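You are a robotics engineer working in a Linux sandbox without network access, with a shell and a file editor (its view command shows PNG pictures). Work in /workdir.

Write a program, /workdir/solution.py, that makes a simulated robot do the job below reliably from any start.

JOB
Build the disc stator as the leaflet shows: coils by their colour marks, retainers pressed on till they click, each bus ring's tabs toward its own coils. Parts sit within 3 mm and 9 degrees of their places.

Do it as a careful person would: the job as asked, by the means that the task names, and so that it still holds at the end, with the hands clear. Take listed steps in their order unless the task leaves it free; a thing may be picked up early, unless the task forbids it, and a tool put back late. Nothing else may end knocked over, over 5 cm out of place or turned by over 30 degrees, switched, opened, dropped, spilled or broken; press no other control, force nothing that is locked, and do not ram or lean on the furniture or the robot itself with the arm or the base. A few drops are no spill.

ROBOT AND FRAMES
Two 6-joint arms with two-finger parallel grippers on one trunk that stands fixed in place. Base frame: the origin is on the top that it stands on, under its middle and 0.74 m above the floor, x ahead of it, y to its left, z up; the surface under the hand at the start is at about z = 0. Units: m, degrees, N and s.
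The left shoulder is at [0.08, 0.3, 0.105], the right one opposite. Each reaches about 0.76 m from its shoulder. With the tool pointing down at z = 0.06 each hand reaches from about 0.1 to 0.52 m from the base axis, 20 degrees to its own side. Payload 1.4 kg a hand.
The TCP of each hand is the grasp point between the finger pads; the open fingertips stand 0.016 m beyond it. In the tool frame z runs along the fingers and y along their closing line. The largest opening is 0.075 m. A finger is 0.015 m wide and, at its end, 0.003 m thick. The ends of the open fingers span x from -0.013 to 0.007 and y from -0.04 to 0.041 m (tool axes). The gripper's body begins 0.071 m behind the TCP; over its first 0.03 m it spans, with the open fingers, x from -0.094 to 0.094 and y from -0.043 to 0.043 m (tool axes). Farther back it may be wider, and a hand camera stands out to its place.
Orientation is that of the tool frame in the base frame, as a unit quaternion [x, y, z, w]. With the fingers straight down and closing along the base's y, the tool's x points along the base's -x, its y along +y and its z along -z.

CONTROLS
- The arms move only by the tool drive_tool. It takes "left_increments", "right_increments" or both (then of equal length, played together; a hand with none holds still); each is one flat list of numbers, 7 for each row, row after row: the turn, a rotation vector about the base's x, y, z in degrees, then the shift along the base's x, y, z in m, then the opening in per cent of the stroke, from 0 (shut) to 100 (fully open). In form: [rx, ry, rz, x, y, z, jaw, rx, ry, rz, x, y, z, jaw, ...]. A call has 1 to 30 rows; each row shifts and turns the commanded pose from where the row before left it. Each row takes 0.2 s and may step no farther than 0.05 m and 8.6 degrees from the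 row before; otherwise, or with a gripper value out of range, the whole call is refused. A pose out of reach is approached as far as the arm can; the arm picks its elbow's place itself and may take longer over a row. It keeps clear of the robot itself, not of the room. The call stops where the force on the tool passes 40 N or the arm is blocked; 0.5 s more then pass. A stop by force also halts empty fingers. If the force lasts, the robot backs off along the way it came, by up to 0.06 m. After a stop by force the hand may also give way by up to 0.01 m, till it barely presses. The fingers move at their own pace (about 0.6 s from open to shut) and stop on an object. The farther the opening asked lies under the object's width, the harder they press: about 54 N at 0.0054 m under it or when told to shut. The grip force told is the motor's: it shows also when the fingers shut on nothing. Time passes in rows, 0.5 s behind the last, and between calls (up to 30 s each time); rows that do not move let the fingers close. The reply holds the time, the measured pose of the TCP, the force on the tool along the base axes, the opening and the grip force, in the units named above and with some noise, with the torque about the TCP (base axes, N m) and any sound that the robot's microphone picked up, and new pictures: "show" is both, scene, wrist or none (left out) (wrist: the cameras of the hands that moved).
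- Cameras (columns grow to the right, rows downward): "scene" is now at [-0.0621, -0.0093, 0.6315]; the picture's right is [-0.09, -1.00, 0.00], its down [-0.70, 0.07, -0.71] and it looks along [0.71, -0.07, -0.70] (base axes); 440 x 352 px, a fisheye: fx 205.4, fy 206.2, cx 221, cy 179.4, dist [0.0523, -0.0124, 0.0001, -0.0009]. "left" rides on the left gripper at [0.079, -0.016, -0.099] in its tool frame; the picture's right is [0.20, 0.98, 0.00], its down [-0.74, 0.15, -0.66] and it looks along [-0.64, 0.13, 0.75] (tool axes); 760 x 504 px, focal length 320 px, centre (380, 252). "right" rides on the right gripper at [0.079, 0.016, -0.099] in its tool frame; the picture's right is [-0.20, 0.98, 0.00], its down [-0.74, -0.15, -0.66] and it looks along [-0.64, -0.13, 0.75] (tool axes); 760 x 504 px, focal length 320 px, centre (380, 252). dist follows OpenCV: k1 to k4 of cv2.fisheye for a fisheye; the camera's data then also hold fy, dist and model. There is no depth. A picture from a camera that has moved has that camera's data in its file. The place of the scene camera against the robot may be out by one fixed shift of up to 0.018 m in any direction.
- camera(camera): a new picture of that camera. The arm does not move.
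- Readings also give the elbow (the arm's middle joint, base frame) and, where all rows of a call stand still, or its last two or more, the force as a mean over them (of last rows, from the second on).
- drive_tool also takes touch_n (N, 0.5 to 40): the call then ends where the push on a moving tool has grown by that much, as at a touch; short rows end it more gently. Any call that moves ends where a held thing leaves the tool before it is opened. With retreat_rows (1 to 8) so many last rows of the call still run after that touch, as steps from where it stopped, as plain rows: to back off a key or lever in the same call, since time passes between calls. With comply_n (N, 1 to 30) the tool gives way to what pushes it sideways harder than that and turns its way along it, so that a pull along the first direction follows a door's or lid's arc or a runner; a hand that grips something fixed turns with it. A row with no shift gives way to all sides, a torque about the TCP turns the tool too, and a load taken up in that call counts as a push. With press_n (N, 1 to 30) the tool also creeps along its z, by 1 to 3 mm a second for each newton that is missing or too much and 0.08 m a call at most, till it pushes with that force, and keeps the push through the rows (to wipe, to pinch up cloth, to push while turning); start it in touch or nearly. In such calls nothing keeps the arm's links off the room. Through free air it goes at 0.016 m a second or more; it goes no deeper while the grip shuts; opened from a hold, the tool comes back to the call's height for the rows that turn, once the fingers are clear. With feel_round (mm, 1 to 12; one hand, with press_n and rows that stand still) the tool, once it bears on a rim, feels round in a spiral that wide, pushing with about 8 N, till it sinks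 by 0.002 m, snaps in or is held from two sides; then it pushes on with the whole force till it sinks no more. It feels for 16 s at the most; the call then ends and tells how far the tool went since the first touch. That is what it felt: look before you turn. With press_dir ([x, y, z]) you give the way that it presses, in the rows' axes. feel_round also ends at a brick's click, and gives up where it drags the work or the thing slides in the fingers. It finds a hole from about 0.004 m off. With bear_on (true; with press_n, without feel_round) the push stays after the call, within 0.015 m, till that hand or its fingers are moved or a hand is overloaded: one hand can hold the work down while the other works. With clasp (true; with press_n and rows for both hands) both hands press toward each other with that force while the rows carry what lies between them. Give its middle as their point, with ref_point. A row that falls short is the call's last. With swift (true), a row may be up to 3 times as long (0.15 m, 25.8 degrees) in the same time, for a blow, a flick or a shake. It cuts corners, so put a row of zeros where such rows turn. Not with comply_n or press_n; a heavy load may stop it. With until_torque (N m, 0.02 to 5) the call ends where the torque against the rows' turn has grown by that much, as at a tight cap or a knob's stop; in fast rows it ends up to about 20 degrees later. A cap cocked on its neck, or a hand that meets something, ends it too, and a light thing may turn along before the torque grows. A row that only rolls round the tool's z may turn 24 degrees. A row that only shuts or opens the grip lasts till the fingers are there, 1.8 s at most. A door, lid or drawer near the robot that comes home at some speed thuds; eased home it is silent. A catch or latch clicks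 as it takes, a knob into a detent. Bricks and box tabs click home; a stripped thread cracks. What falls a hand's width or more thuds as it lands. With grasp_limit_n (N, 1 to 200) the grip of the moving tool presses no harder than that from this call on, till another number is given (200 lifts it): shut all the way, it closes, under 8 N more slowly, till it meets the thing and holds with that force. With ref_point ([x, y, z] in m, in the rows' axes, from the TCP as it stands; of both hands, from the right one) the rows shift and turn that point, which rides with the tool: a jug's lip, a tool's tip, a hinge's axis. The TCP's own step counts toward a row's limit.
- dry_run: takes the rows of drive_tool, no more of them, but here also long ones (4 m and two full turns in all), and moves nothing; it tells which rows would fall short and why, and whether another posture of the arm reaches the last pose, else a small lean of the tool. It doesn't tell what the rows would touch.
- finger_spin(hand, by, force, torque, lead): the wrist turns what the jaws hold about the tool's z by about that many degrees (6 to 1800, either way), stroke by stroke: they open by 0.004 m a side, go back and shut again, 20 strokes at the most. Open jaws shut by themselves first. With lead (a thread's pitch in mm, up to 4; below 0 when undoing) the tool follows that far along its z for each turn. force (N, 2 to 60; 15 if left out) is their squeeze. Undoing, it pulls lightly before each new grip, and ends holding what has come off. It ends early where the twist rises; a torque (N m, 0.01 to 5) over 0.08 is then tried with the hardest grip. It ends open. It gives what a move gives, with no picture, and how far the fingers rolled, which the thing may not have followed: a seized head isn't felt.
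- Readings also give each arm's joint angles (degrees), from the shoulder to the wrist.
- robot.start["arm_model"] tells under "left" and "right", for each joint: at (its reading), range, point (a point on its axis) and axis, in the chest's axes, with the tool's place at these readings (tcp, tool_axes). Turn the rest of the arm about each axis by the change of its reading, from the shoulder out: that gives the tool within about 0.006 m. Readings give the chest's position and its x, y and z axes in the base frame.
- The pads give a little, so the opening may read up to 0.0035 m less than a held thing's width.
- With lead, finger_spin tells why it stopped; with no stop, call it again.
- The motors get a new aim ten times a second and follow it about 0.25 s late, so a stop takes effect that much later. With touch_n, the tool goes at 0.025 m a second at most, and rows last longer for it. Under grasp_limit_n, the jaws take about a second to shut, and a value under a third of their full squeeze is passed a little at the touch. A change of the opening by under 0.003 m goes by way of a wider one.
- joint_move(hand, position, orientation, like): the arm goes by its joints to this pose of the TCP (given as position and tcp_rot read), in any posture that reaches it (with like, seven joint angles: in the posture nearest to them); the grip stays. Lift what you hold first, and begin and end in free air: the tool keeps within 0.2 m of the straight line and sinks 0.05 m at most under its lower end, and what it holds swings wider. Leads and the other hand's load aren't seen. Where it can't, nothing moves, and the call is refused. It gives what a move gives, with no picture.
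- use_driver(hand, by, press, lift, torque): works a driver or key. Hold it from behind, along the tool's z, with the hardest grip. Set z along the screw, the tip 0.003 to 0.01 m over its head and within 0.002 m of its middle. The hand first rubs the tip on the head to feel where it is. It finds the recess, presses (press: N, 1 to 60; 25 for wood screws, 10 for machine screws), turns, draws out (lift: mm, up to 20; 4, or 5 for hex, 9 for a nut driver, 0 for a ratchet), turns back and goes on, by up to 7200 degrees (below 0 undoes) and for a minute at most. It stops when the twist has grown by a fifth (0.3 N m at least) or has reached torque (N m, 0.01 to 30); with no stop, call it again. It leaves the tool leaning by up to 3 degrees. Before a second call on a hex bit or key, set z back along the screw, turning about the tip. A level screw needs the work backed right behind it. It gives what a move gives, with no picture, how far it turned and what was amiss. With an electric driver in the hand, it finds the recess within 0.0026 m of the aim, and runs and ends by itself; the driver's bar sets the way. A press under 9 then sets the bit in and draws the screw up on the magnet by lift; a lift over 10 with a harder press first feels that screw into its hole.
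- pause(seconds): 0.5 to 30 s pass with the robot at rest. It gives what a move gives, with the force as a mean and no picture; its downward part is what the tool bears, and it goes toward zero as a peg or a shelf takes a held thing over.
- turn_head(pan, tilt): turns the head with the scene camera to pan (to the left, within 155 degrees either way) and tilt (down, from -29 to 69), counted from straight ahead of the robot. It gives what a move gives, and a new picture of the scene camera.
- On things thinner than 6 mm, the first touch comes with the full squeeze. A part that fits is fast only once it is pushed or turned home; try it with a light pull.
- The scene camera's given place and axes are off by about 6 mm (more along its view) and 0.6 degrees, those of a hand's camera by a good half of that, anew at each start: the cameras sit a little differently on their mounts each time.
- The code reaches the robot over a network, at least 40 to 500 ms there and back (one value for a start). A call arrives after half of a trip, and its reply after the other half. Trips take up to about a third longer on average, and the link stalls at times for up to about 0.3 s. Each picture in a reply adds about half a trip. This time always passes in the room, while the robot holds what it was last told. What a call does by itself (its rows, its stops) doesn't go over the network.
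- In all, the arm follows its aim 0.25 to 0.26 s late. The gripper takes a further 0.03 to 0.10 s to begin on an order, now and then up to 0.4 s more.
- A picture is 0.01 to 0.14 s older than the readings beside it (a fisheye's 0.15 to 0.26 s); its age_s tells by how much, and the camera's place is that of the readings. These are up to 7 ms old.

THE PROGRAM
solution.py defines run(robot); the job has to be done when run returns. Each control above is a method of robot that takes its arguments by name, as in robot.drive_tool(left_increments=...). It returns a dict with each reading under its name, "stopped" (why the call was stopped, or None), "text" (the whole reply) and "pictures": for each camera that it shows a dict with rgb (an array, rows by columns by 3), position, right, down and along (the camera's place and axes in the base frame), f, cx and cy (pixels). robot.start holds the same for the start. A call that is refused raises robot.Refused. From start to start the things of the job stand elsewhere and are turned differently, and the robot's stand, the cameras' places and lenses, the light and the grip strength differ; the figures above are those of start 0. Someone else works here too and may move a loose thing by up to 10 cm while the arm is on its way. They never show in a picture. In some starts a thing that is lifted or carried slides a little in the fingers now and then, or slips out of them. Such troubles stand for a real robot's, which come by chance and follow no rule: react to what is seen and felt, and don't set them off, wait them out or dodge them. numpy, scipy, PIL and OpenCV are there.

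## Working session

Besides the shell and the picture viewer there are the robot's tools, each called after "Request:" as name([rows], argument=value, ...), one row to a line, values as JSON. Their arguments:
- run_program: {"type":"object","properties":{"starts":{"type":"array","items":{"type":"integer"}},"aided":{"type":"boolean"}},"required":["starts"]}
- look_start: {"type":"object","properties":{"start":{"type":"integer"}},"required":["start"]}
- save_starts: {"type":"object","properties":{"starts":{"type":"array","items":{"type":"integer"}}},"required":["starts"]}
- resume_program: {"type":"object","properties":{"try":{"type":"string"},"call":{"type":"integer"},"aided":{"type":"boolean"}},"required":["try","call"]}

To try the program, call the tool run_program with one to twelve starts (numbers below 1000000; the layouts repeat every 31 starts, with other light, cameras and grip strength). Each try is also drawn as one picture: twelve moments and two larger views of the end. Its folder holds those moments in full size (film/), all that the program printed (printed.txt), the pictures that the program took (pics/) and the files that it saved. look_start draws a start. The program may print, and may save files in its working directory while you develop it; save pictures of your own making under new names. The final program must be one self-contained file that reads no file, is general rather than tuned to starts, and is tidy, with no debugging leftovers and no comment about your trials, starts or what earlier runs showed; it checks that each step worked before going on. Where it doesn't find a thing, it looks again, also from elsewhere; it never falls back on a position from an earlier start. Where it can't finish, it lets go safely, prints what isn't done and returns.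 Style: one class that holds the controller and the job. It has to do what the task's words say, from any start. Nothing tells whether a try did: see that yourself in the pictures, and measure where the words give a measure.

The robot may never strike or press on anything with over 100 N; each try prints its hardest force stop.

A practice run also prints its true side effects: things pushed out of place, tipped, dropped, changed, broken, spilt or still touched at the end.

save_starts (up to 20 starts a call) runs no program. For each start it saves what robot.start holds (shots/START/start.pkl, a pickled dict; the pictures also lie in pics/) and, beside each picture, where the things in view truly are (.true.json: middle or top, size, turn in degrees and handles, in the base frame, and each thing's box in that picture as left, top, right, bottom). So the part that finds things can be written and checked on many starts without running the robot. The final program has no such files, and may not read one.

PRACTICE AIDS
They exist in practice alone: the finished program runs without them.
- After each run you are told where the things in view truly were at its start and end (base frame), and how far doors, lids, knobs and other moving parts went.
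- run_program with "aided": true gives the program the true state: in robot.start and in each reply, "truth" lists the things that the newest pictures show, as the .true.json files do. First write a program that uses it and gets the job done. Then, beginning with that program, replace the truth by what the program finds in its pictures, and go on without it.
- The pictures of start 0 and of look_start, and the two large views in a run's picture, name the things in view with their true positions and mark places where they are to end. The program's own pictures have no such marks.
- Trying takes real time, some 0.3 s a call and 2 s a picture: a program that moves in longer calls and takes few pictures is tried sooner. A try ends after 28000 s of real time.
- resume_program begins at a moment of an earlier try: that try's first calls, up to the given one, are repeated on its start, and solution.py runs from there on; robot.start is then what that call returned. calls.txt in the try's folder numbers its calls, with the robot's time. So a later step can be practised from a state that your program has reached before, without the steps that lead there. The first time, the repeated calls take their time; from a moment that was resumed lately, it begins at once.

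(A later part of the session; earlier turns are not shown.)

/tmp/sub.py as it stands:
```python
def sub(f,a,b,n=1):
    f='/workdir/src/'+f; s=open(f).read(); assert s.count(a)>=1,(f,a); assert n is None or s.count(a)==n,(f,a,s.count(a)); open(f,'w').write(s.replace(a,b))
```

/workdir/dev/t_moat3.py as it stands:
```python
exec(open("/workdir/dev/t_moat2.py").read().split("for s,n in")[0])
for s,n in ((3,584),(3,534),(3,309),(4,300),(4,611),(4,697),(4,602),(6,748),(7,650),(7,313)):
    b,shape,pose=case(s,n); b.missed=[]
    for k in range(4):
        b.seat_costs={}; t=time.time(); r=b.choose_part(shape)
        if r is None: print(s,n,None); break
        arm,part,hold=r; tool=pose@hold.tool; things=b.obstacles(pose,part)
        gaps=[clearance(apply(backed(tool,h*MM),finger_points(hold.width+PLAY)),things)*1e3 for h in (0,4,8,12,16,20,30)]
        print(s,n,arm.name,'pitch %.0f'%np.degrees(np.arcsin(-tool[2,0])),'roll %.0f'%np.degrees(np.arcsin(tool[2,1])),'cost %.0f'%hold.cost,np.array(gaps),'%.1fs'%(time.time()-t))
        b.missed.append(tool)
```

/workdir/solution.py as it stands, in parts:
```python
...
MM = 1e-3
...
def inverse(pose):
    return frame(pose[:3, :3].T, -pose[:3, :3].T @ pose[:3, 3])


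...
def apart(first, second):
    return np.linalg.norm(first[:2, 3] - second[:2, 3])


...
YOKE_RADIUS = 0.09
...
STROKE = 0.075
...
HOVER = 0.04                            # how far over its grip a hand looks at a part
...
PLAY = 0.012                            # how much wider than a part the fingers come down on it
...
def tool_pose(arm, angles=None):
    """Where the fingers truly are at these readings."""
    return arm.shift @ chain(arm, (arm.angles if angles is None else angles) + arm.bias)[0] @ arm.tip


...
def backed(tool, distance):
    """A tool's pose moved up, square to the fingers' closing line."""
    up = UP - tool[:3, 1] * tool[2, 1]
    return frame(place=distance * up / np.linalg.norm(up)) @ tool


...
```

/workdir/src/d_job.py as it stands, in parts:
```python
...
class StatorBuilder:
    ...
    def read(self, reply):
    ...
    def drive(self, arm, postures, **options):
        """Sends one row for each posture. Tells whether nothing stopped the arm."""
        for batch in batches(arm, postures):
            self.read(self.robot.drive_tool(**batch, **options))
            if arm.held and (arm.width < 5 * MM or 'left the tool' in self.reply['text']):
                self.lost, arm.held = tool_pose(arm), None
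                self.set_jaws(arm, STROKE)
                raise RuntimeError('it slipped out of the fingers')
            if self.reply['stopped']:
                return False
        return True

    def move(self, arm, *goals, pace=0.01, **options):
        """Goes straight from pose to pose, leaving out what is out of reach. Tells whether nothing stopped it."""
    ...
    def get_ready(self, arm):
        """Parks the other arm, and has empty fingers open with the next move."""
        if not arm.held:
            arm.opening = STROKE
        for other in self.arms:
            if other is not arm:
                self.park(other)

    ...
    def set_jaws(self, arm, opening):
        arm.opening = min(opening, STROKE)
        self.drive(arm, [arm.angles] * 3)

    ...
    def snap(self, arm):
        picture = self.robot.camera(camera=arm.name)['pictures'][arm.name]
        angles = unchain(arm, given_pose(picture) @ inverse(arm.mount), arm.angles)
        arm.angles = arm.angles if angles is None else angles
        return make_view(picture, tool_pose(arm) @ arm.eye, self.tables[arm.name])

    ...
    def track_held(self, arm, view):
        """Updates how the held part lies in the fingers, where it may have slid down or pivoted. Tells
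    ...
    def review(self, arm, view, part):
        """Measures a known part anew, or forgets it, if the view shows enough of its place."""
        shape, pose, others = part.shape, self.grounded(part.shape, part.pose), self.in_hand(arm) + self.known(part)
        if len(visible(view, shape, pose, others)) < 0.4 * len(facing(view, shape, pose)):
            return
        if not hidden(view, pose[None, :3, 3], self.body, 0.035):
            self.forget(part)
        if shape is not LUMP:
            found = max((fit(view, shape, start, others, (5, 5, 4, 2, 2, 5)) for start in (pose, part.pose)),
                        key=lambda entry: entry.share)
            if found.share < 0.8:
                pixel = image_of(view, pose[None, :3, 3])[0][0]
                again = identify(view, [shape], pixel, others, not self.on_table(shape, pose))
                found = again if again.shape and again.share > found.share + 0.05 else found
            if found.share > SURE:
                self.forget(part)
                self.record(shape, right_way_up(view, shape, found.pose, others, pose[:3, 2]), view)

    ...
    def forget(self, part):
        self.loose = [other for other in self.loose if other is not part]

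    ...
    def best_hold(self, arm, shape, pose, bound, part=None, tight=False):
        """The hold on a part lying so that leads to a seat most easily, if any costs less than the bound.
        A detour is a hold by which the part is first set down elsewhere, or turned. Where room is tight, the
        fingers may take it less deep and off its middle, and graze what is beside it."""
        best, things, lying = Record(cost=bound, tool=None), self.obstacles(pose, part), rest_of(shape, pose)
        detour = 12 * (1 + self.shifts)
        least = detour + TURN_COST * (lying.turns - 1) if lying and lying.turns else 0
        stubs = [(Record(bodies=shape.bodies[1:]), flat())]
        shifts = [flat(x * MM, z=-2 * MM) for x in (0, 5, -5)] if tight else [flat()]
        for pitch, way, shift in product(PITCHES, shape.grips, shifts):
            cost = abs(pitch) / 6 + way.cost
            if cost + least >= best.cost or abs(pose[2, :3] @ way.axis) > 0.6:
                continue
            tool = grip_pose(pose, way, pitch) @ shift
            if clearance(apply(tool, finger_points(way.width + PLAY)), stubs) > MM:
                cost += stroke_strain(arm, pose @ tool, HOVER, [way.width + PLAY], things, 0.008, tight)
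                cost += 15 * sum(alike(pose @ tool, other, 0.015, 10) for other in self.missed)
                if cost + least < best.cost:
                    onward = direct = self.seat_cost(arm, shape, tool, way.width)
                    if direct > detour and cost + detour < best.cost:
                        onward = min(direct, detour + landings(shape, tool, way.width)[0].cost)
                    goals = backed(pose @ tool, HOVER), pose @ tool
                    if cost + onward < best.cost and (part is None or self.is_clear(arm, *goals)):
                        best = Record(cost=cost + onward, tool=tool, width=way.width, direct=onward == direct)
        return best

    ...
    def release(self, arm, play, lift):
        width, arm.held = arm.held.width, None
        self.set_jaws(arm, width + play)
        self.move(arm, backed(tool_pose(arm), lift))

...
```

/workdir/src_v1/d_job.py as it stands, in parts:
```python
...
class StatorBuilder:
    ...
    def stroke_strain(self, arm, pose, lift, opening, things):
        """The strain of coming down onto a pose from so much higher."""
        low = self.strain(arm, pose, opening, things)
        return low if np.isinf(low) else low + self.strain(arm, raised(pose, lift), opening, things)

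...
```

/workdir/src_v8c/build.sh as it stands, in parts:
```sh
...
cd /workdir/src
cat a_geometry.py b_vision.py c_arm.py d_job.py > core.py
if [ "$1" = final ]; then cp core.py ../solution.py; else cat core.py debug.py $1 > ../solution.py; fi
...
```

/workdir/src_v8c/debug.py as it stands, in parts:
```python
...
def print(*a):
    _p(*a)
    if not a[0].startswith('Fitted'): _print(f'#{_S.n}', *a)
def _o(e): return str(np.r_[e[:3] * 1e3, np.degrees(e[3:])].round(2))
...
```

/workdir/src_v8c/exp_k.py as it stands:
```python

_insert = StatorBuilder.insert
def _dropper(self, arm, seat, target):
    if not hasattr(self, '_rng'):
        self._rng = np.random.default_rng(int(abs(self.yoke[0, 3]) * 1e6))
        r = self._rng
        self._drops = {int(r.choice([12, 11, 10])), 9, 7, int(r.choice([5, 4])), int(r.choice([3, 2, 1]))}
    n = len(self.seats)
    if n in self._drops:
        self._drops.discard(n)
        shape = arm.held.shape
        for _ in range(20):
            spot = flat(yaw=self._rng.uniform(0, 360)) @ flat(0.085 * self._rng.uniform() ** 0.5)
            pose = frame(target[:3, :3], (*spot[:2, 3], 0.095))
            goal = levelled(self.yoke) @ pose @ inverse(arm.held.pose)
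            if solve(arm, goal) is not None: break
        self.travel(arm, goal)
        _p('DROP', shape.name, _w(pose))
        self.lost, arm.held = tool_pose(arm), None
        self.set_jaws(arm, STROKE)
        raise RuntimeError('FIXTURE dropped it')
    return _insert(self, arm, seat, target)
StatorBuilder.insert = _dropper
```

```bash
cd /workdir/src; python3 - <<'EOF'
exec(open('/tmp/sub.py').read())
f='d_job.py'
sub(f,'''Where room is tight, the
        fingers may take it less deep and off its middle, and graze what is beside it."""''','''Where room is tight, the
        fingers may take it less deep and off its middle."""''')
sub(f,"cost += stroke_strain(arm, pose @ tool, HOVER, [way.width + PLAY], things, 0.008, tight)",
      "cost += stroke_strain(arm, pose @ tool, HOVER, (way.width, way.width + PLAY), things, 0.008)")
sub(f,'''        """Parks the other arm, and has empty fingers open with the next move."""
        if not arm.held:
            arm.opening = STROKE
''','''        """Parks the other arm, and has empty fingers open with the next move, once they are above the parts."""
        if not arm.held:
            if tool_pose(arm)[2, 3] < 0.07:
                self.move(arm, backed(tool_pose(arm), HOVER))
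            arm.opening = STROKE
''')
sub(f,'''                self.lost, arm.held = tool_pose(arm), None
                self.set_jaws(arm, STROKE)
                raise RuntimeError('it slipped''','''                self.lost, width, arm.held = tool_pose(arm), arm.held.width, None
                self.set_jaws(arm, width + 6 * MM)
                raise RuntimeError('it slipped''')
sub(f,'''        self.forget(part)
        self.missed.pop()
        held = inverse(tool_pose(arm)) @ pose
        held[1, 3] = inverse(hold.tool)[1, 3]
        arm.held = Record(shape=shape, pose=held, width=hold.width, tries=2 * hold.direct)
        self.move(arm, backed(tool_pose(arm), HOVER))
        self.track_held(arm, self.snap(arm))
''','''        self.lift(arm, part, pose, hold)

    def lift(self, arm, part, pose, hold):
        """Lifts the gripped part, unless the stator comes up with it."""
        self.forget(part)
        self.missed.pop()
        tool = tool_pose(arm)
        held = inverse(tool) @ pose
        held[1, 3] = inverse(hold.tool)[1, 3]
        arm.held = Record(shape=part.shape, pose=held, width=hold.width, tries=2 * hold.direct)
        self.move(arm, backed(tool, HOVER))
        if apart(pose, self.yoke) < YOKE_RADIUS and self.reply[f'{arm.name}_ft_force'][2] < -20:
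            self.missed.append(tool)
            self.move(arm, tool, pace=0.003)
            self.release(arm, PLAY, HOVER)
            raise RuntimeError('it is stuck in the stator')
        self.track_held(arm, self.snap(arm))
''')
EOF
awk 'length>120' d_job.py; ./build.sh >/dev/null; cp ../dev/final_v7.py ../solution.py; cd /workdir; python3 dev/t_moat3.py | awk '!seen[$1 $2]++'; cat src/build.sh; (python3 dev/t_plan.py 1 0 "range(0,16)" > /tmp/plan_a.txt 2>&1 &) ; python3 dev/t_plan.py 1 0 "range(16,31)" > /tmp/plan_b.txt 2>&1; sleep 20; cat /tmp/plan_a.txt /tmp/plan_b.txt | cut -c1-170
```

```text
3 584 None
3 534 None
3 309 None
4 300 None
4 611 None
4 697 None
4 602 None
6 748 left pitch 40 roll -20 cost 36 [ 1.57  1.31  1.13  2.64  3.97  6.97 13.42] 0.2s
7 650 None
7 313 None
#!/bin/bash
cd /workdir/src
cat a_geometry.py b_vision.py c_arm.py d_job.py > core.py
if [ "$1" = final ]; then cp core.py ../solution.py; else cat core.py debug.py $1 > ../solution.py; fi
python3 -c "import ast;ast.parse(open('/workdir/solution.py').read())"
0 l l(13)>l l -l l l l r r r24 r24 r12 r-15(8) l24  9s worst 1.3
1 l l24 l l l l l l l r12 r r24 r24 r-15(9) r12(9)  13s worst 3.2
2 l l(12)>l l l-15(17)>l l -r l r l l r24 r12 r[3] r-30(24)>l  14s worst 2.2
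3 l l-15(9) l l12 l -l l r l l l24 r24 r-15(9) l24(9)  10s worst 2.4
4 l l(12)>l l l12 l l l l r r l r24 r12 r[3] r12  6s worst 1.1
5 l l l l-38(26)>l l -r l l r l12 r24 r12 r[4] r12(9)[3]  11s worst 2.4
6 l l12(16)>l l l-15(17)>l l -r r r l l l r12 r l  8s worst 1.4
7 l -l l l l(13)>l l l l l l l-15 r(12)>l r(12)>l r-15(25)>l  15s worst 2.6
8 l l l l l l(12)>l r r l l l r r12 r[4] r12  9s worst 1.6
9 l l-15(9) l l l l l r r l-15 r12 l-15 r12 r-15(19)>l r12  12s worst 2.0
10 l l l l l l(18)>l l l l l l r24 r12 r[4] r12  10s worst 2.1
11 l l(12)>l l l12 l l l l l r12 l-15 r24 r24 r-15(11)[4] l  13s worst 2.9
12 l l(18)>l l l l l l l l l r12 r24(9)[3] r43(30)>l r(12)>l r24  15s worst 2.6
13 l l(12)>l l l43(31)>l l l12 l l l l l l l-15 r(13)>l l  7s worst 1.0
14 l l l l-15 l l(18)>l l l l r12 r r24 r12 r24(10) r12  13s worst 2.8
15 l l l l l -r l l r l-15 r24 r12 r[4] r12  9s worst 1.9
16 l l l l l l(12)>l l l l l l -r(12)>l r(12)>l l-15(9)  11s worst 2.6
17 l l24 l l12 l -l l l l l l-15(15) r24 r24(13) r12(10)[4]  14s worst 3.1
18 l l l l l -l l r r r12 r12 r12 r[3] r12  6s worst 1.0
19 l l l l l l l l r12 l-15 r24 l24 r12 r-15(9) r12[3]  15s worst 3.2
20 l l(12)>l l -l l l l l l l l-15 r(12)>l r(12)>l r(14)>l  16s worst 3.1
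21 l l l12 -l l l l l r r r24 r12 r-15(8) r12  8s worst 1.4
22 l l l l l l l l l r r r24 r24(17) r12(10)[4] r12  12s worst 3.2
23 l l l l12 l l l l l l l r12 r24(8) r-15(12)[5] l  12s worst 3.0
24 l l -l l l l l l l l-15 r24 r-15(10)[3] l24  10s worst 2.5
25 l l l l-15 l l(13)>l l r r l r24 l-15 r12 r[4] r12  10s worst 2.1
26 l l24(26)>l l l24 l l(14)>l l l r r r12 r24 r12 r[3] l  9s worst 1.8
27 l l(12)>l l l l l(12)>l l l l l r12 r24 r12 r-15(8) r12(8)  13s worst 2.9
28 l l l l12(24)>l l l l l r r l r12 r12 r(8)[4] r12  10s worst 1.8
29 l l12(16)>l l l l l r r r l l r12 r12 r r(13)[5]  8s worst 1.2
30 l l l l l -l l l r r r24 r12 r-15(9) l12  11s worst 2.6
```

```bash
cd /workdir/src; python3 - <<'EOF'
exec(open('/tmp/sub.py').read())
sub('d_job.py','''        if not arm.held:
            if tool_pose(arm)[2, 3] < 0.07:''','''        if not arm.held and arm.opening < STROKE:
            if tool_pose(arm)[2, 3] < 0.07:''')
sub('debug.py',"    if not a[0].startswith('Fitted'): _print","    if not a[0].startswith(('Fitted', 'Planning')): _print")
EOF
grep -n "opening=" c_arm.py; nproc; ./build.sh exp_k.py
```

```text
29:                  mount=mount, eye=mount, angles=home, width=STROKE, opening=STROKE, held=None)
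2
```

Request:
run_program(starts=[6,7,8,13,14,15,16,17], aided=true)

```text
start 6: the program ran to its end; ended at 1027 s after 666 calls; force stops 0; side effects: none; picture: runs/046_start6/film.png
truly, at the start (base frame, m): red coil middle [0.289, 0.229, 0.016], turned -42.0 degrees; yellow coil middle [0.194, 0.348, 0.016], turned 104.0 degrees; blue coil middle [0.347, 0.316, 0.016], turned -142.0 degrees; red coil middle [0.529, 0.35, 0.016], turned 92.0 degrees; yellow coil middle [0.366, 0.42, 0.016], turned -141.0 degrees; red bus ring middle [0.319, -0.209, 0.004], turned -126.0 degrees; yellow bus ring middle [0.251, -0.352, 0.004], turned 6.0 degrees; blue bus ring middle [0.096, -0.084, 0.004], turned -155.0 degrees; coil retainer middle [0.134, 0.004, 0.006], turned -104.0 degrees; coil retainer middle [0.171, -0.101, 0.006], turned -173.0 degrees; coil retainer middle [0.244, -0.047, 0.006], turned -72.0 degrees; coil retainer middle [0.306, -0.135, 0.006], turned -62.0 degrees; coil retainer middle [0.398, 0.031, 0.006], turned -67.0 degrees; coil retainer middle [0.306, -0.058, 0.006], turned 57.0 degrees; stator yoke middle [0.27, 0.08, 0.034], turned -90.0 degrees; leaflet middle [0.592, 0.008, 0.133], turned -93.0 degrees
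truly, at the end (base frame, m): red coil middle [0.271, 0.131, 0.026], turned 90.0 degrees; yellow coil middle [0.314, 0.054, 0.026], turned -30.0 degrees; blue coil middle [0.314, 0.105, 0.026], turned 30.0 degrees; blue coil middle [0.226, 0.054, 0.026], turned -150.0 degrees; red coil middle [0.271, 0.029, 0.026], turned -91.0 degrees; yellow coil middle [0.226, 0.106, 0.026], turned 150.0 degrees; red bus ring middle [0.27, 0.08, 0.041], turned -90.0 degrees; yellow bus ring middle [0.27, 0.08, 0.049], turned -30.0 degrees; blue bus ring middle [0.27, 0.08, 0.057], turned 30.0 degrees; coil retainer middle [0.314, 0.055, 0.04], turned 142.0 degrees; coil retainer middle [0.226, 0.106, 0.04], turned 154.0 degrees; coil retainer middle [0.226, 0.055, 0.04], turned -18.0 degrees; coil retainer middle [0.27, 0.131, 0.04], turned -68.0 degrees; coil retainer middle [0.27, 0.029, 0.04], turned 173.0 degrees; coil retainer middle [0.314, 0.106, 0.04], turned -49.0 degrees; stator yoke middle [0.27, 0.08, 0.034], turned -90.0 degrees
#666 The stator is built.
#666 cpu 91 real 988

start 7: the program ran to its end; ended at 936 s after 647 calls; force stops 0; side effects: none; picture: runs/046_start7/film.png
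truly, at the start (base frame, m): red coil middle [0.362, 0.365, 0.016], turned 157.0 degrees; yellow coil middle [0.197, 0.341, 0.016], turned -24.0 degrees; blue coil middle [0.229, 0.555, 0.016], turned -32.0 degrees; blue coil middle [0.455, 0.373, 0.016], turned -41.0 degrees; yellow coil middle [0.312, 0.448, 0.016], turned -98.0 degrees; red bus ring middle [0.401, -0.163, 0.004], turned -64.0 degrees; yellow bus ring middle [0.457, -0.3, 0.004], turned -162.0 degrees; blue bus ring middle [0.111, -0.173, 0.004], turned -58.0 degrees; coil retainer middle [0.22, 0.033, 0.006], turned 116.0 degrees; coil retainer middle [0.166, -0.088, 0.006], turned -97.0 degrees; coil retainer middle [0.441, 0.061, 0.006], turned 175.0 degrees; coil retainer middle [0.296, -0.013, 0.006], turned 147.0 degrees; coil retainer middle [0.348, 0.034, 0.006], turned -169.0 degrees; coil retainer middle [0.387, -0.079, 0.006], turned -122.0 degrees; stator yoke middle [0.32, 0.18, 0.034], turned -90.0 degrees; leaflet middle [0.641, 0.168, 0.133], turned -90.0 degrees
truly, at the end (base frame, m): red coil middle [0.32, 0.231, 0.026], turned 90.0 degrees; yellow coil middle [0.275, 0.206, 0.026], turned 150.0 degrees; blue coil middle [0.276, 0.154, 0.026], turned -150.0 degrees; blue coil middle [0.365, 0.205, 0.026], turned 30.0 degrees; red coil middle [0.321, 0.129, 0.026], turned -90.0 degrees; yellow coil middle [0.364, 0.155, 0.026], turned -30.0 degrees; red bus ring middle [0.401, -0.163, 0.004], turned -64.0 degrees; yellow bus ring middle [0.457, -0.3, 0.004], turned -162.0 degrees; blue bus ring middle [0.111, -0.173, 0.004], turned -58.0 degrees; coil retainer middle [0.32, 0.231, 0.04], turned 175.0 degrees; coil retainer middle [0.276, 0.155, 0.04], turned 144.0 degrees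; coil retainer middle [0.32, 0.129, 0.04], turned -168.0 degrees; coil retainer middle [0.633, 0.592, 0.014], turned 65.0 degrees; coil retainer middle [0.276, 0.206, 0.04], turned -117.0 degrees; coil retainer middle [0.364, 0.155, 0.04], turned 150.0 degrees; stator yoke middle [0.32, 0.18, 0.034], turned -90.0 degrees
#646 Stopped: a retainer could not be fitted.
#647 Not fitted: retainer, red bus ring, yellow bus ring, blue bus ring.
#647 cpu 130 real 931

start 8: the program ran to its end; ended at 1266 s after 784 calls; force stops 0; side effects: none; picture: runs/046_start8/film.png
truly, at the start (base frame, m): red coil middle [0.237, 0.219, 0.016], turned -15.0 degrees; yellow coil middle [0.304, 0.252, 0.016], turned -5.0 degrees; blue coil middle [0.215, 0.296, 0.016], turned 176.0 degrees; blue coil middle [0.42, 0.231, 0.016], turned 135.0 degrees; red coil middle [0.38, 0.371, 0.016], turned -167.0 degrees; yellow coil middle [0.48, 0.507, 0.016], turned -162.0 degrees; red bus ring middle [0.463, -0.217, 0.004], turned 112.0 degrees; yellow bus ring middle [0.371, -0.386, 0.004], turned 10.0 degrees; blue bus ring middle [0.25, -0.25, 0.004], turned 49.0 degrees; coil retainer middle [0.254, -0.088, 0.006], turned 159.0 degrees; coil retainer middle [0.222, -0.151, 0.006], turned -87.0 degrees; coil retainer middle [0.311, -0.052, 0.006], turned -61.0 degrees; coil retainer middle [0.309, -0.175, 0.006], turned -161.0 degrees; coil retainer middle [0.464, 0.087, 0.006], turned -96.0 degrees; coil retainer middle [0.444, -0.062, 0.006], turned -110.0 degrees; stator yoke middle [0.32, 0.08, 0.034], turned -90.0 degrees
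truly, at the end (base frame, m): red coil middle [0.321, 0.131, 0.026], turned 90.0 degrees; yellow coil middle [0.276, 0.106, 0.026], turned 150.0 degrees; blue coil middle [0.276, 0.054, 0.026], turned -150.0 degrees; blue coil middle [0.365, 0.105, 0.026], turned 30.0 degrees; red coil middle [0.321, 0.029, 0.026], turned -90.0 degrees; yellow coil middle [0.365, 0.054, 0.026], turned -31.0 degrees; red bus ring middle [0.32, 0.08, 0.041], turned 90.0 degrees; yellow bus ring middle [0.32, 0.08, 0.049], turned -30.0 degrees; blue bus ring middle [0.32, 0.08, 0.057], turned -150.0 degrees; coil retainer middle [0.276, 0.105, 0.04], turned 129.0 degrees; coil retainer middle [0.276, 0.054, 0.04], turned -96.0 degrees; coil retainer middle [0.32, 0.131, 0.04], turned 152.0 degrees; coil retainer middle [0.364, 0.054, 0.04], turned 95.0 degrees; coil retainer middle [0.364, 0.105, 0.04], turned -17.0 degrees; coil retainer middle [0.32, 0.029, 0.04], turned 66.0 degrees; stator yoke middle [0.32, 0.08, 0.034], turned -90.0 degrees
#784 The stator is built.
#784 cpu 130 real 1301

start 13: the program ran to its end; ended at 943 s after 578 calls; force stops 0; side effects: none; picture: runs/046_start13/film.png
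truly, at the start (base frame, m): red coil middle [0.359, 0.441, 0.016], turned 136.0 degrees; yellow coil middle [0.139, 0.447, 0.016], turned 30.0 degrees; blue coil middle [0.374, 0.669, 0.016], turned -99.0 degrees; blue coil middle [0.473, 0.46, 0.016], turned 151.0 degrees; red coil middle [0.303, 0.532, 0.016], turned 176.0 degrees; yellow coil middle [0.562, 0.652, 0.016], turned -89.0 degrees; red bus ring middle [0.424, -0.06, 0.004], turned -139.0 degrees; yellow bus ring middle [0.479, -0.194, 0.004], turned 42.0 degrees; blue bus ring middle [0.276, -0.047, 0.004], turned 117.0 degrees; coil retainer middle [0.256, 0.154, 0.006], turned -117.0 degrees; coil retainer middle [0.272, 0.082, 0.006], turned 143.0 degrees; coil retainer middle [0.362, 0.101, 0.006], turned -160.0 degrees; coil retainer middle [0.339, 0.051, 0.006], turned 79.0 degrees; coil retainer middle [0.425, 0.126, 0.006], turned -151.0 degrees; coil retainer middle [0.443, 0.069, 0.006], turned -154.0 degrees; stator yoke middle [0.32, 0.28, 0.034], turned -90.0 degrees
truly, at the end (base frame, m): red coil middle [0.32, 0.331, 0.026], turned 90.0 degrees; yellow coil middle [0.365, 0.254, 0.026], turned -30.0 degrees; blue coil middle [0.276, 0.254, 0.026], turned -150.0 degrees; blue coil middle [0.365, 0.305, 0.026], turned 31.0 degrees; red coil middle [0.321, 0.23, 0.026], turned -90.0 degrees; yellow coil middle [0.276, 0.305, 0.026], turned 150.0 degrees; red bus ring middle [0.424, -0.06, 0.004], turned -139.0 degrees; yellow bus ring middle [0.479, -0.194, 0.004], turned 42.0 degrees; blue bus ring middle [0.276, -0.047, 0.004], turned 117.0 degrees; coil retainer middle [0.346, 0.27, 0.024], turned 51.0 degrees; coil retainer middle [0.32, 0.331, 0.04], turned -36.0 degrees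; coil retainer middle [0.276, 0.306, 0.04], turned -100.0 degrees; coil retainer middle [0.364, 0.255, 0.04], turned -179.0 degrees; coil retainer middle [0.276, 0.255, 0.04], turned -34.0 degrees; coil retainer middle [0.32, 0.229, 0.04], turned -150.0 degrees; stator yoke middle [0.32, 0.28, 0.034], turned -90.0 degrees
#577 Stopped: a retainer could not be fitted.
#578 Not fitted: retainer, red bus ring, yellow bus ring, blue bus ring.
#578 cpu 203 real 1018

start 14: the program ran to its end; ended at 928 s after 586 calls; force stops 0; side effects: none; picture: runs/046_start14/film.png
truly, at the start (base frame, m): red coil middle [0.298, 0.229, 0.016], turned -46.0 degrees; yellow coil middle [0.522, 0.117, 0.016], turned -11.0 degrees; blue coil middle [0.188, 0.266, 0.016], turned 33.0 degrees; blue coil middle [0.442, 0.254, 0.016], turned 105.0 degrees; red coil middle [0.42, 0.315, 0.016], turned 79.0 degrees; yellow coil middle [0.33, 0.442, 0.016], turned -110.0 degrees; red bus ring middle [0.433, -0.249, 0.004], turned 158.0 degrees; yellow bus ring middle [0.442, -0.332, 0.004], turned 20.0 degrees; blue bus ring middle [0.337, -0.215, 0.004], turned -120.0 degrees; coil retainer middle [0.162, 0.006, 0.006], turned -64.0 degrees; coil retainer middle [0.262, -0.133, 0.006], turned 169.0 degrees; coil retainer middle [0.353, -0.047, 0.006], turned -15.0 degrees; coil retainer middle [0.408, -0.128, 0.006], turned 35.0 degrees; coil retainer middle [0.419, -0.066, 0.006], turned 59.0 degrees; coil retainer middle [0.483, -0.124, 0.006], turned -107.0 degrees; stator yoke middle [0.32, 0.08, 0.034], turned -90.0 degrees
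truly, at the end (base frame, m): red coil middle [0.321, 0.029, 0.026], turned -90.0 degrees; yellow coil middle [0.364, 0.055, 0.026], turned -30.0 degrees; blue coil middle [0.276, 0.054, 0.026], turned -150.0 degrees; blue coil middle [0.364, 0.105, 0.026], turned 30.0 degrees; red coil middle [0.32, 0.132, 0.026], turned 90.0 degrees; yellow coil middle [0.276, 0.105, 0.026], turned 150.0 degrees; red bus ring middle [0.32, 0.08, 0.041], turned -90.0 degrees; yellow bus ring middle [0.32, 0.08, 0.049], turned -30.0 degrees; blue bus ring middle [0.32, 0.08, 0.057], turned -150.0 degrees; coil retainer middle [0.276, 0.106, 0.04], turned -27.0 degrees; coil retainer middle [0.276, 0.055, 0.04], turned 113.0 degrees; coil retainer middle [0.32, 0.131, 0.04], turned -146.0 degrees; coil retainer middle [0.364, 0.055, 0.04], turned 96.0 degrees; coil retainer middle [0.32, 0.029, 0.04], turned 85.0 degrees; coil retainer middle [0.364, 0.106, 0.04], turned -53.0 degrees; stator yoke middle [0.32, 0.08, 0.034], turned -90.0 degrees
#586 The stator is built.
#586 cpu 65 real 873

start 15: the program ran to its end; ended at 2162 s after 1310 calls; force stops 0; side effects: none; picture: runs/046_start15/film.png
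truly, at the start (base frame, m): red coil middle [0.227, 0.252, 0.016], turned -57.0 degrees; yellow coil middle [0.371, 0.328, 0.016], turned -112.0 degrees; blue coil middle [0.47, 0.169, 0.016], turned 120.0 degrees; red coil middle [0.415, 0.253, 0.016], turned 149.0 degrees; yellow coil middle [0.328, 0.41, 0.016], turned 65.0 degrees; red bus ring middle [0.409, -0.234, 0.004], turned 58.0 degrees; yellow bus ring middle [0.346, -0.353, 0.004], turned 175.0 degrees; blue bus ring middle [0.152, -0.212, 0.004], turned 112.0 degrees; coil retainer middle [0.197, -0.091, 0.006], turned -8.0 degrees; coil retainer middle [0.221, -0.151, 0.006], turned -70.0 degrees; coil retainer middle [0.248, -0.087, 0.006], turned -174.0 degrees; coil retainer middle [0.461, -0.023, 0.006], turned 169.0 degrees; coil retainer middle [0.42, -0.141, 0.006], turned -70.0 degrees; coil retainer middle [0.505, -0.188, 0.006], turned 8.0 degrees; stator yoke middle [0.32, 0.08, 0.034], turned -90.0 degrees; leaflet middle [0.647, 0.2, 0.133], turned -84.0 degrees
truly, at the end (base frame, m): red coil middle [0.32, 0.029, 0.026], turned -90.0 degrees; yellow coil middle [0.365, 0.054, 0.026], turned -30.0 degrees; blue coil middle [0.364, 0.105, 0.026], turned 30.0 degrees; blue coil middle [0.276, 0.054, 0.026], turned -150.0 degrees; red coil middle [0.32, 0.131, 0.026], turned 90.0 degrees; yellow coil middle [0.277, 0.106, 0.026], turned 150.0 degrees; red bus ring middle [0.409, -0.234, 0.004], turned 58.0 degrees; yellow bus ring middle [0.346, -0.353, 0.004], turned 175.0 degrees; blue bus ring middle [0.152, -0.212, 0.004], turned 112.0 degrees; coil retainer middle [0.144, -0.023, 0.006], turned 161.0 degrees; coil retainer middle [0.276, 0.055, 0.04], turned -7.0 degrees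; coil retainer middle [0.32, 0.131, 0.04], turned 64.0 degrees; coil retainer middle [0.364, 0.055, 0.04], turned -167.0 degrees; coil retainer middle [0.333, 0.058, 0.04], turned -14.0 degrees; coil retainer middle [0.276, 0.106, 0.04], turned 70.0 degrees; stator yoke middle [0.32, 0.08, 0.034], turned -90.0 degrees
#1309 Stopped: a retainer could not be fitted.
#1310 Not fitted: retainer, retainer, red bus ring, yellow bus ring, blue bus ring.
#1310 cpu 388 real 2078

start 16: the program ran to its end; ended at 3252 s after 1972 calls; force stops 0; side effects: coil retainer on the floor; coil retainer on the floor; picture: runs/046_start16/film.png
truly, at the start (base frame, m): red coil middle [0.301, 0.41, 0.016], turned 167.0 degrees; yellow coil middle [0.367, 0.483, 0.016], turned -26.0 degrees; blue coil middle [0.27, 0.529, 0.016], turned -159.0 degrees; blue coil middle [0.383, 0.399, 0.016], turned 102.0 degrees; red coil middle [0.454, 0.359, 0.016], turned 180.0 degrees; yellow coil middle [0.46, 0.52, 0.016], turned -124.0 degrees; red bus ring middle [0.425, -0.225, 0.004], turned 20.0 degrees; yellow bus ring middle [0.458, -0.327, 0.004], turned -57.0 degrees; blue bus ring middle [0.295, -0.171, 0.004], turned 26.0 degrees; coil retainer middle [0.116, 0.061, 0.006], turned 7.0 degrees; coil retainer middle [0.168, -0.008, 0.006], turned -5.0 degrees; coil retainer middle [0.316, 0.034, 0.006], turned -35.0 degrees; coil retainer middle [0.224, 0.003, 0.006], turned 3.0 degrees; coil retainer middle [0.386, -0.038, 0.006], turned 171.0 degrees; stator yoke middle [0.32, 0.18, 0.034], turned -90.0 degrees; leaflet middle [0.627, 0.131, 0.133], turned -97.0 degrees
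truly, at the end (base frame, m): red coil middle [0.321, 0.231, 0.026], turned 90.0 degrees; yellow coil middle [0.276, 0.205, 0.026], turned 150.0 degrees; blue coil middle [0.364, 0.205, 0.026], turned 30.0 degrees; blue coil middle [0.277, 0.154, 0.026], turned -150.0 degrees; red coil middle [0.321, 0.129, 0.026], turned -90.0 degrees; yellow coil middle [0.364, 0.154, 0.026], turned -30.0 degrees; red bus ring middle [0.425, -0.225, 0.004], turned 20.0 degrees; yellow bus ring middle [0.458, -0.327, 0.004], turned -57.0 degrees; blue bus ring middle [0.295, -0.171, 0.004], turned 26.0 degrees; coil retainer middle [0.32, 0.231, 0.04], turned 140.0 degrees; coil retainer middle [0.276, 0.155, 0.04], turned -63.0 degrees; coil retainer middle [0.276, 0.206, 0.04], turned -87.0 degrees; coil retainer middle [0.32, 0.129, 0.04], turned 78.0 degrees; stator yoke middle [0.32, 0.18, 0.034], turned -90.0 degrees
#1971 Stopped: no retainer is found.
#1972 Not fitted: retainer, retainer, red bus ring, yellow bus ring, blue bus ring.
#1972 cpu 369 real 2876

start 17: the program ran to its end; ended at 1609 s after 1106 calls; force stops 0; side effects: coil retainer on the floor; picture: runs/046_start17/film.png
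truly, at the start (base frame, m): red coil middle [0.227, 0.355, 0.016], turned 96.0 degrees; yellow coil middle [0.048, 0.461, 0.016], turned -62.0 degrees; blue coil middle [0.383, 0.391, 0.016], turned -127.0 degrees; red coil middle [0.479, 0.374, 0.016], turned -76.0 degrees; yellow coil middle [0.458, 0.527, 0.016], turned 78.0 degrees; red bus ring middle [0.502, -0.165, 0.004], turned -140.0 degrees; yellow bus ring middle [0.181, -0.312, 0.004], turned -136.0 degrees; blue bus ring middle [0.132, -0.17, 0.004], turned -35.0 degrees; coil retainer middle [0.184, -0.012, 0.006], turned -117.0 degrees; coil retainer middle [0.088, -0.069, 0.006], turned 106.0 degrees; coil retainer middle [0.361, -0.017, 0.006], turned -154.0 degrees; coil retainer middle [0.348, -0.081, 0.006], turned -5.0 degrees; coil retainer middle [0.276, -0.074, 0.006], turned -25.0 degrees; coil retainer middle [0.416, 0.002, 0.006], turned 178.0 degrees; stator yoke middle [0.27, 0.13, 0.034], turned -90.0 degrees; leaflet middle [0.587, 0.117, 0.133], turned -86.0 degrees
truly, at the end (base frame, m): red coil middle [0.271, 0.181, 0.026], turned 90.0 degrees; yellow coil middle [0.226, 0.156, 0.026], turned 150.0 degrees; blue coil middle [0.225, 0.104, 0.026], turned -150.0 degrees; blue coil middle [0.314, 0.155, 0.026], turned 30.0 degrees; red coil middle [0.271, 0.079, 0.026], turned -90.0 degrees; yellow coil middle [0.315, 0.104, 0.026], turned -30.0 degrees; red bus ring middle [0.139, 0.008, 0.004], turned -104.0 degrees; yellow bus ring middle [0.181, -0.312, 0.004], turned -136.0 degrees; blue bus ring middle [0.132, -0.17, 0.004], turned -35.0 degrees; coil retainer middle [0.314, 0.156, 0.04], turned 106.0 degrees; coil retainer middle [0.226, 0.156, 0.04], turned -50.0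 degrees; coil retainer middle [0.226, 0.105, 0.04], turned -37.0 degrees; coil retainer middle [0.27, 0.181, 0.04], turned -150.0 degrees; coil retainer middle [0.27, 0.079, 0.04], turned 139.0 degrees; stator yoke middle [0.27, 0.13, 0.034], turned -90.0 degrees
#1105 Stopped: no retainer is found.
#1106 Not fitted: retainer, red bus ring, yellow bus ring, blue bus ring.
#1106 cpu 171 real 1559
```

```bash
cd /workdir; cp dev/final_v7.py solution.py; for s in 7 16 17; do echo "=== $s"; grep -n "DROP ret\|Fitted a ret\|afresh\|spot \|choose .* retainer\|+retainer\|heard: thud\|HEARD" runs/046_start$s/dbg.txt | awk '/DROP ret/{f=1} f' | cut -c1-150 | grep -v "no hand gets" | head -42; done
```

```text
=== 7
239:DROP retainer [ -8.1 -64.8  95.   90.    0. ]
240:Planning afresh for a retainer: FIXTURE dropped it.
242:  #345 notice cpu 2.5 +retainer[384.1 170.5  40.5   0.5   0.8]
243:#347 t=567.2 choose left retainer [384.1 170.5  40.5   0.5   0.8] pitch -1 w 0.028 cost 5.7 cpu 0.5
261:Fitted a retainer.
262:#379 t=612.5 choose left retainer [348.5  31.9   5.9   8.8   0.7] pitch 1 w 0.028 cost 0.9 cpu 3.0
279:Fitted a retainer.
280:#412 t=656.4 choose left retainer [295.4 -15.8   7.2   1.1   1.5] pitch 1 w 0.028 cost 0.9 cpu 2.2
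285:DROP retainer [ -36.5  -30.9   95.  -150.     0. ]
286:Planning afresh for a retainer: FIXTURE dropped it.
290:    #432 notice cpu 0.9 +retainer[ 635.7  596.    18.5 -116.6   89.8]
299:#440 t=696.6 choose left retainer [164.7 -90.4  10.    0.    2. ] pitch 0 w 0.028 cost 0.9 cpu 2.0
316:Fitted a retainer.
317:#472 t=744.4 choose left retainer [443.4  60.3   5.6  -0.    0.9] pitch 0 w 0.028 cost 0.9 cpu 1.7
335:Fitted a retainer.
336:#502 t=785.8 choose left retainer [389.3 -81.    5.6  -1.8   0.8] pitch -0 w 0.028 cost 2.1 cpu 1.1
352:Fitted a retainer.
=== 16
260:DROP retainer [ 28.6 -56.4  95.   30.    0. ]
261:Planning afresh for a retainer: FIXTURE dropped it.
263:#415 {} F [-0.3, 0.6, 0.1] z 0.11 w 0.0751 heard: thud, thud
296:  #469 notice cpu 2.3 +unknown thing[ 88.  842.6  16.    0.    0. ] +retainer[145.5 807.7  18.3   1.7  36.2]
297:#475 t=744.2 choose left retainer [169.2  -9.7   6.1   3.8   0.7] pitch 1 w 0.028 cost 0.9 cpu 2.8
316:Fitted a retainer.
317:#504 t=787.5 choose left retainer [227.4   3.    5.5   4.8   1. ] pitch 1 w 0.028 cost 0.9 cpu 1.3
336:Fitted a retainer.
337:#533 t=829.5 choose left retainer [316.8  33.9   7.    3.8   0.6] pitch 1 w 0.028 cost 0.9 cpu 0.8
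342:DROP retainer [  8.1  41.2  95.  -30.    0. ]
343:Planning afresh for a retainer: FIXTURE dropped it.
345:#547 {} F [0.7, 0.5, -0.2] z 0.1091 w 0.075 heard: thud
375:  #596 notice cpu 2.3 +unknown thing[ 88.7 841.1  16.    0.    0. ] +retainer[145.9 820.4   9.6   1.6  30.7]
386:  #634 notice cpu 2.2 -unknown thing[ 88.7 841.1  16.    0.    0. ] -retainer[145.9 820.4   9.6   1.6  30.7] +retainer[ 156.   811.    33.3 -117.1
402:#699 t=1094.2 choose left retainer [384.8 -38.7   2.5   3.3   0. ] pitch 0 w 0.028 cost 0.9 cpu 2.3
422:Fitted a retainer.
436:  #741 notice cpu 3.4 +retainer[533.3 -90.4  27.4  -3.3  47.8] +unknown thing[578.6 -67.8  16.    0.    0. ] +unknown thing[669.4 -89.5  16.    0.
437:#746 t=1175.4 choose left retainer [465.3 -21.4   3.1   6.1   0.7] pitch 24 w 0.028 cost 4.9 cpu 1.8
453:Fitted a retainer.
483:  #826 notice cpu 3.2 -retainer[ 156.   811.    33.3 -117.1   89.5] +unknown thing[ 90.2 840.4  16.    0.    0. ] +retainer[146.4 820.9   8.2   0.
496:  #864 notice cpu 2.2 -unknown thing[ 90.2 840.4  16.    0.    0. ] -retainer[146.4 820.9   8.2   0.   35.4] +retainer[154.6 817.1  27.4 155.4  91
512:#924 t=1470.6 choose left retainer [154.6 817.1  27.4 155.4  91. ] pitch -29 w 0.028 cost 64.8 cpu 0.1
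514:Planning afresh for a retainer: it is no longer as it lay.
524:  #934 notice cpu 2.2 -unknown thing[153.7 834.4  16.    0.    0. ] +retainer[140.9 805.6  40.1 -86.1  89.7]
543:  #977 notice cpu 2.2 +unknown thing[ 90.5 841.2  16.    0.    0. ] +retainer[146.6 819.1   9.4   0.7  34.9]
554:  #1015 notice cpu 2.2 -unknown thing[ 90.5 841.2  16.    0.    0. ] +retainer[155.8 817.5  25.4  38.5  89.9]
573:Planning afresh for a retainer: it is no longer as it lay.
575:  #1080 notice cpu 2.4 +retainer[ 145.7  797.    53.5 -158.2   89.5] +unknown thing[171.  837.3  16.    0.    0. ]
601:  #1128 notice cpu 2.2 +unknown thing[ 89.3 840.3  16.    0.    0. ] +retainer[146.3 818.9  10.2   1.4  32.1]
612:  #1166 notice cpu 3.4 -unknown thing[ 89.3 840.3  16.    0.    0. ] -retainer[146.3 818.9  10.2   1.4  32.1] +retainer[154.5 814.8  28.8  91.4  9
628:#1226 t=1982.9 choose left retainer [154.5 814.8  28.8  91.4  90. ] pitch -30 w 0.028 cost 80.4 cpu 0.1
630:Planning afresh for a retainer: it is no longer as it lay.
640:  #1236 notice cpu 2.2 -unknown thing[157.3 836.5  16.    0.    0. ] +retainer[142.  802.6  43.6  92.6  89.9]
660:  #1279 notice cpu 2.2 +unknown thing[ 90.2 839.9  16.    0.    0. ] +retainer[146.5 813.5  12.7  -2.9  29.9]
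671:  #1317 notice cpu 2.4 -unknown thing[ 90.2 839.9  16.    0.    0. ] -retainer[146.5 813.5  12.7  -2.9  29.9] +retainer[155.6 811.3  32.5  93.7  8
687:#1377 t=2241.0 choose left retainer [155.6 811.3  32.5  93.7  89.8] pitch -30 w 0.028 cost 94.9 cpu 0.1
689:Planning afresh for a retainer: it is no longer as it lay.
691:  #1382 notice cpu 2.1 +retainer[144.5 799.3  49.1 -11.6  89.7]
714:  #1422 notice cpu 2.3 +unknown thing[ 90.3 838.5  16.    0.    0. ] +retainer[147.3 804.7  17.9   2.9  29.2]
725:  #1460 notice cpu 1.2 -unknown thing[ 90.3 838.5  16.    0.    0. ] +retainer[155.6 815.8  27.4  79.1  89.2]
741:#1520 t=2483.8 choose left retainer [155.6 815.8  27.4  79.1  89.2] pitch -39 w 0.028 cost 114.3 cpu 0.1
743:Planning afresh for a retainer: it is no longer as it lay.
=== 17
237:DROP retainer [ 32.9 -33.2  95.  150.    0. ]
238:Planning afresh for a retainer: FIXTURE dropped it.
241:  #366 {} F [0.3, 0.2, 0.8] z 0.1286 w 0.0748 heard: thud, thud
281:  #453 notice cpu 2.2 +retainer[270.7 732.3  41.5  -0.1  34.9] +unknown thing[236.5 774.5  16.    0.    0. ]
286:#463 t=628.9 choose left retainer [281.  -76.4   7.    3.5   0.9] pitch -0 w 0.028 cost 1.6 cpu 3.3
303:Fitted a retainer.
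308:#499 t=674.0 choose left retainer [368.1 -14.5   6.8  -0.7   0.6] pitch -1 w 0.028 cost 1.0 cpu 3.0
331:Fitted a retainer.
336:#541 t=726.2 choose left retainer [419.4   1.9   8.8  -3.2   1.1] pitch -1 w 0.028 cost 2.6 cpu 2.2
340:DROP retainer [  46.2  -65.2   95.  -120.     0. ]
341:Planning afresh for a retainer: FIXTURE dropped it.
362:  #583 notice cpu 2.3 +retainer[449.7 246.8  10.3   6.2 179.5]
380:  #628 notice cpu 2.2 +retainer[ 533.4 -108.5   12.1    2.3   51.7]
385:#636 t=878.4 choose left retainer [352.7 -80.4   4.2   1.7   0.2] pitch -0 w 0.028 cost 2.7 cpu 1.9
411:Fitted a retainer.
445:  #747 notice cpu 2.1 +retainer[284.1 729.7  43.1  -0.   34.4] +unknown thing[242.7 776.1  16.    0.    0. ]
450:#755 t=1045.9 choose left retainer [ 90.  -72.2   6.4   0.3   1.1] pitch -16 w 0.028 cost 3.7 cpu 1.5
465:Fitted a retainer.
466:#782 t=1078.7 choose left retainer [284.1 729.7  43.1  -0.   34.4] pitch 12 w 0.028 cost 26.3 cpu 0.8
468:Planning afresh for a retainer: it is no longer as it lay.
506:  #859 notice cpu 2.5 +retainer[ 524.3 -109.5   13.6    2.2   51.3] +unknown thing[568.5 -94.5  16.    0.    0. ]
507:#863 t=1224.4 choose left retainer [455.5 248.7   2.6   6.3 179.7] pitch 43 w 0.028 cost 67.3 cpu 0.7
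512:  spot [ 200.   520.    14.3 -129.3   94. ] -> [ 200.   520.    13.9 -122.4   90. ] pitch -42 cost 30.3 cpu 5.8
516:    #881 notice cpu 0.1 +retainer[187.1 527.5   9.    2.1   0.6]
517:#882 t=1260.8 choose left retainer [187.1 527.5   9.    2.1   0.6] pitch -1 w 0.028 cost 0.8 cpu 0.1
533:Fitted a retainer.
540:  spot [140.   10.    4.   75.6   0. ] -> [140.   10.    4.   75.6   0. ] pitch 24 cost 2.4 cpu 0.4
```

```bash
cd /workdir; grep -n "DROP\|Fitted a ret\|afresh\|spot \|choose .* retainer\|+retainer\|heard: [tp]" runs/046_start15/dbg.txt | awk '/DROP ret/{f=1} f' | cut -c1-170 | head -64; python3 dev/show.py 046_start16 0 469 634 741 | cut -c1-300
```

```text
197:DROP retainer [ -18.7    8.6   95.  -150.     0. ]
198:Planning afresh for a retainer: FIXTURE dropped it.
200:  #309 notice cpu 3.1 +retainer[ 187.  -148.2   12.6   31.3   89.9]
201:#315 t=481.8 choose left retainer [247.3 -87.    6.2   1.4   0.6] pitch -0 w 0.028 cost 1.0 cpu 1.1
217:Fitted a retainer.
218:#342 t=525.9 choose right retainer [ 216.9 -153.4   10.4   -1.3    1. ] pitch 1 w 0.028 cost 1.9 cpu 0.7
241:Fitted a retainer.
242:#379 t=569.7 choose right retainer [ 420.1 -145.4    8.4    1.2    1.4] pitch 1 w 0.028 cost 2.2 cpu 1.5
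247:DROP retainer [ -27.1    4.4   95.  -150.     0. ]
248:Planning afresh for a retainer: FIXTURE dropped it.
275:  #426 notice cpu 2.3 +retainer[331.7  57.4  45.6 -47.6  78.8]
276:#431 t=660.5 choose right retainer [ 508.3 -191.3   -1.5   -0.3    0.9] pitch 0 w 0.028 cost 2.2 cpu 2.4
296:Fitted a retainer.
297:#464 t=701.5 choose right retainer [520.6 -24.2   3.9   0.4   0.6] pitch 24 w 0.028 cost 5.7 cpu 2.2
313:Fitted a retainer.
314:#491 t=739.0 choose right retainer [ 182.2 -147.1    8.4   32.3   88.7] pitch -37 w 0.028 cost 28.3 cpu 1.7
319:  spot [ 140.   -20.     9.3 -137.    15. ] -> [ 140.   -20.     5.9 -136.1    0. ] pitch 37 cost 2.2 cpu 1.2
321:    #502 notice cpu 0.8 +retainer[335.4  59.7  40.1  -0.8 147.5]
323:#511 t=779.2 choose left retainer [334.5  60.4  39.7  -0.  148.1] pitch 23 w 0.028 cost 80.7 cpu 2.0
325:Planning afresh for a retainer: it is no longer as it lay.
339:  #531 notice cpu 1.3 +retainer[332.5  58.2  39.7   3.8 161.6]
340:#533 t=815.0 choose left retainer [332.5  58.2  39.7   3.8 161.6] pitch 43 w 0.028 cost 82.0 cpu 0.7
341:Planning afresh for a retainer: it is no longer as it lay.
355:  #557 notice cpu 1.2 +retainer[332.3  57.8  39.8   4.4 161.7]
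356:#559 t=861.3 choose left retainer [332.3  57.8  39.8   4.4 161.7] pitch 43 w 0.028 cost 97.0 cpu 0.7
357:Planning afresh for a retainer: it is no longer as it lay.
369:  #579 notice cpu 2.3 +retainer[332.5  57.8  40.5   4.8 161. ]
370:#580 t=893.9 choose left retainer [332.5  57.8  40.5   4.8 161. ] pitch 34 w 0.028 cost 111.9 cpu 0.6
371:Planning afresh for a retainer: it is no longer as it lay.
385:  #600 notice cpu 2.3 +retainer[332.7  58.   39.5   2.3 161.7]
386:#601 t=932.2 choose left retainer [332.7  58.   39.5   2.3 161.7] pitch 43 w 0.028 cost 127.2 cpu 0.6
387:Planning afresh for a retainer: it is no longer as it lay.
400:  #618 notice cpu 3.3 +retainer[331.2  57.6  41.1   0.7 161.4]
401:#619 t=967.0 choose left retainer [331.2  57.6  41.1   0.7 161.4] pitch 43 w 0.028 cost 142.3 cpu 0.7
402:Planning afresh for a retainer: it is no longer as it lay.
416:  #639 notice cpu 2.3 +retainer[332.7  57.9  40.2   5.5 161.2]
417:#640 t=1004.8 choose left retainer [332.7  57.9  40.2   5.5 161.2] pitch 34 w 0.028 cost 156.9 cpu 0.6
418:Planning afresh for a retainer: it is no longer as it lay.
430:  #660 notice cpu 1.3 +retainer[332.9  58.   39.4   2.8 162.1]
431:#662 t=1040.5 choose left retainer [332.9  58.   39.4   2.8 162.1] pitch 43 w 0.028 cost 172.4 cpu 0.7
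432:Planning afresh for a retainer: it is no longer as it lay.
445:  #682 notice cpu 1.3 +retainer[332.9  58.1  39.3   4.8 161.8]
446:#684 t=1077.1 choose left retainer [332.9  58.1  39.3   4.8 161.8] pitch 43 w 0.028 cost 187.1 cpu 0.7
447:Planning afresh for a retainer: it is no longer as it lay.
460:  #701 notice cpu 2.3 +retainer[331.6  57.6  40.6   1.1 161.8]
461:#702 t=1109.3 choose left retainer [331.6  57.6  40.6   1.1 161.8] pitch 43 w 0.028 cost 202.5 cpu 0.7
462:Planning afresh for a retainer: it is no longer as it lay.
474:  #722 notice cpu 1.2 +retainer[332.6  58.1  39.7   5.3 161.2]
475:#723 t=1143.5 choose left retainer [332.6  58.1  39.7   5.3 161.2] pitch 34 w 0.028 cost 217.1 cpu 0.7
476:Planning afresh for a retainer: it is no longer as it lay.
490:  #743 notice cpu 1.3 +retainer[332.7  58.2  39.7   5.  161.6]
491:#745 t=1181.0 choose left retainer [332.7  58.2  39.7   5.  161.6] pitch 43 w 0.028 cost 232.1 cpu 0.8
492:Planning afresh for a retainer: it is no longer as it lay.
510:  #777 notice cpu 2.6 +retainer[332.6  57.5  39.3   3.8 161. ]
511:#779 t=1238.3 choose left retainer [332.6  57.5  39.3   3.8 161. ] pitch 43 w 0.028 cost 246.9 cpu 0.8
512:Planning afresh for a retainer: it is no longer as it lay.
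527:  #803 notice cpu 2.4 +retainer[332.1  57.2  39.8   4.7 161.7]
528:#805 t=1286.3 choose left retainer [332.1  57.2  39.8   4.7 161.7] pitch 43 w 0.028 cost 262.1 cpu 0.8
529:Planning afresh for a retainer: it is no longer as it lay.
549:  #833 notice cpu 2.3 +retainer[332.1  57.2  39.9   4.6 161.5]
550:#834 t=1339.0 choose left retainer [332.1  57.2  39.9   4.6 161.5] pitch 34 w 0.028 cost 277.0 cpu 0.7
551:Planning afresh for a retainer: it is no longer as it lay.
567:  #858 notice cpu 1.2 +retainer[332.5  58.1  39.7   5.9 160.7]
568:#859 t=1380.3 choose left retainer [332.5  58.1  39.7   5.9 160.7] pitch 24 w 0.028 cost 143.1 cpu 0.7
469 [('retainer', 0.54, 45), ('retainer', 0.55, 32), ('retainer', 0.62, 50), ('retainer', 0.57, 61)]
634 [('retainer', 0.67, 55), ('retainer', 0.45, 48)]
741 [('retainer', 0.81, 44), ('retainer', 0.47, 27), ('retainer', 0.42, 33), ('retainer', 0.63, 66), ('retainer', 0.42, 23), ('retainer', 0.53, 41), ('retainer', 0.52, 30), ('retainer', 0.58, 39)]
```

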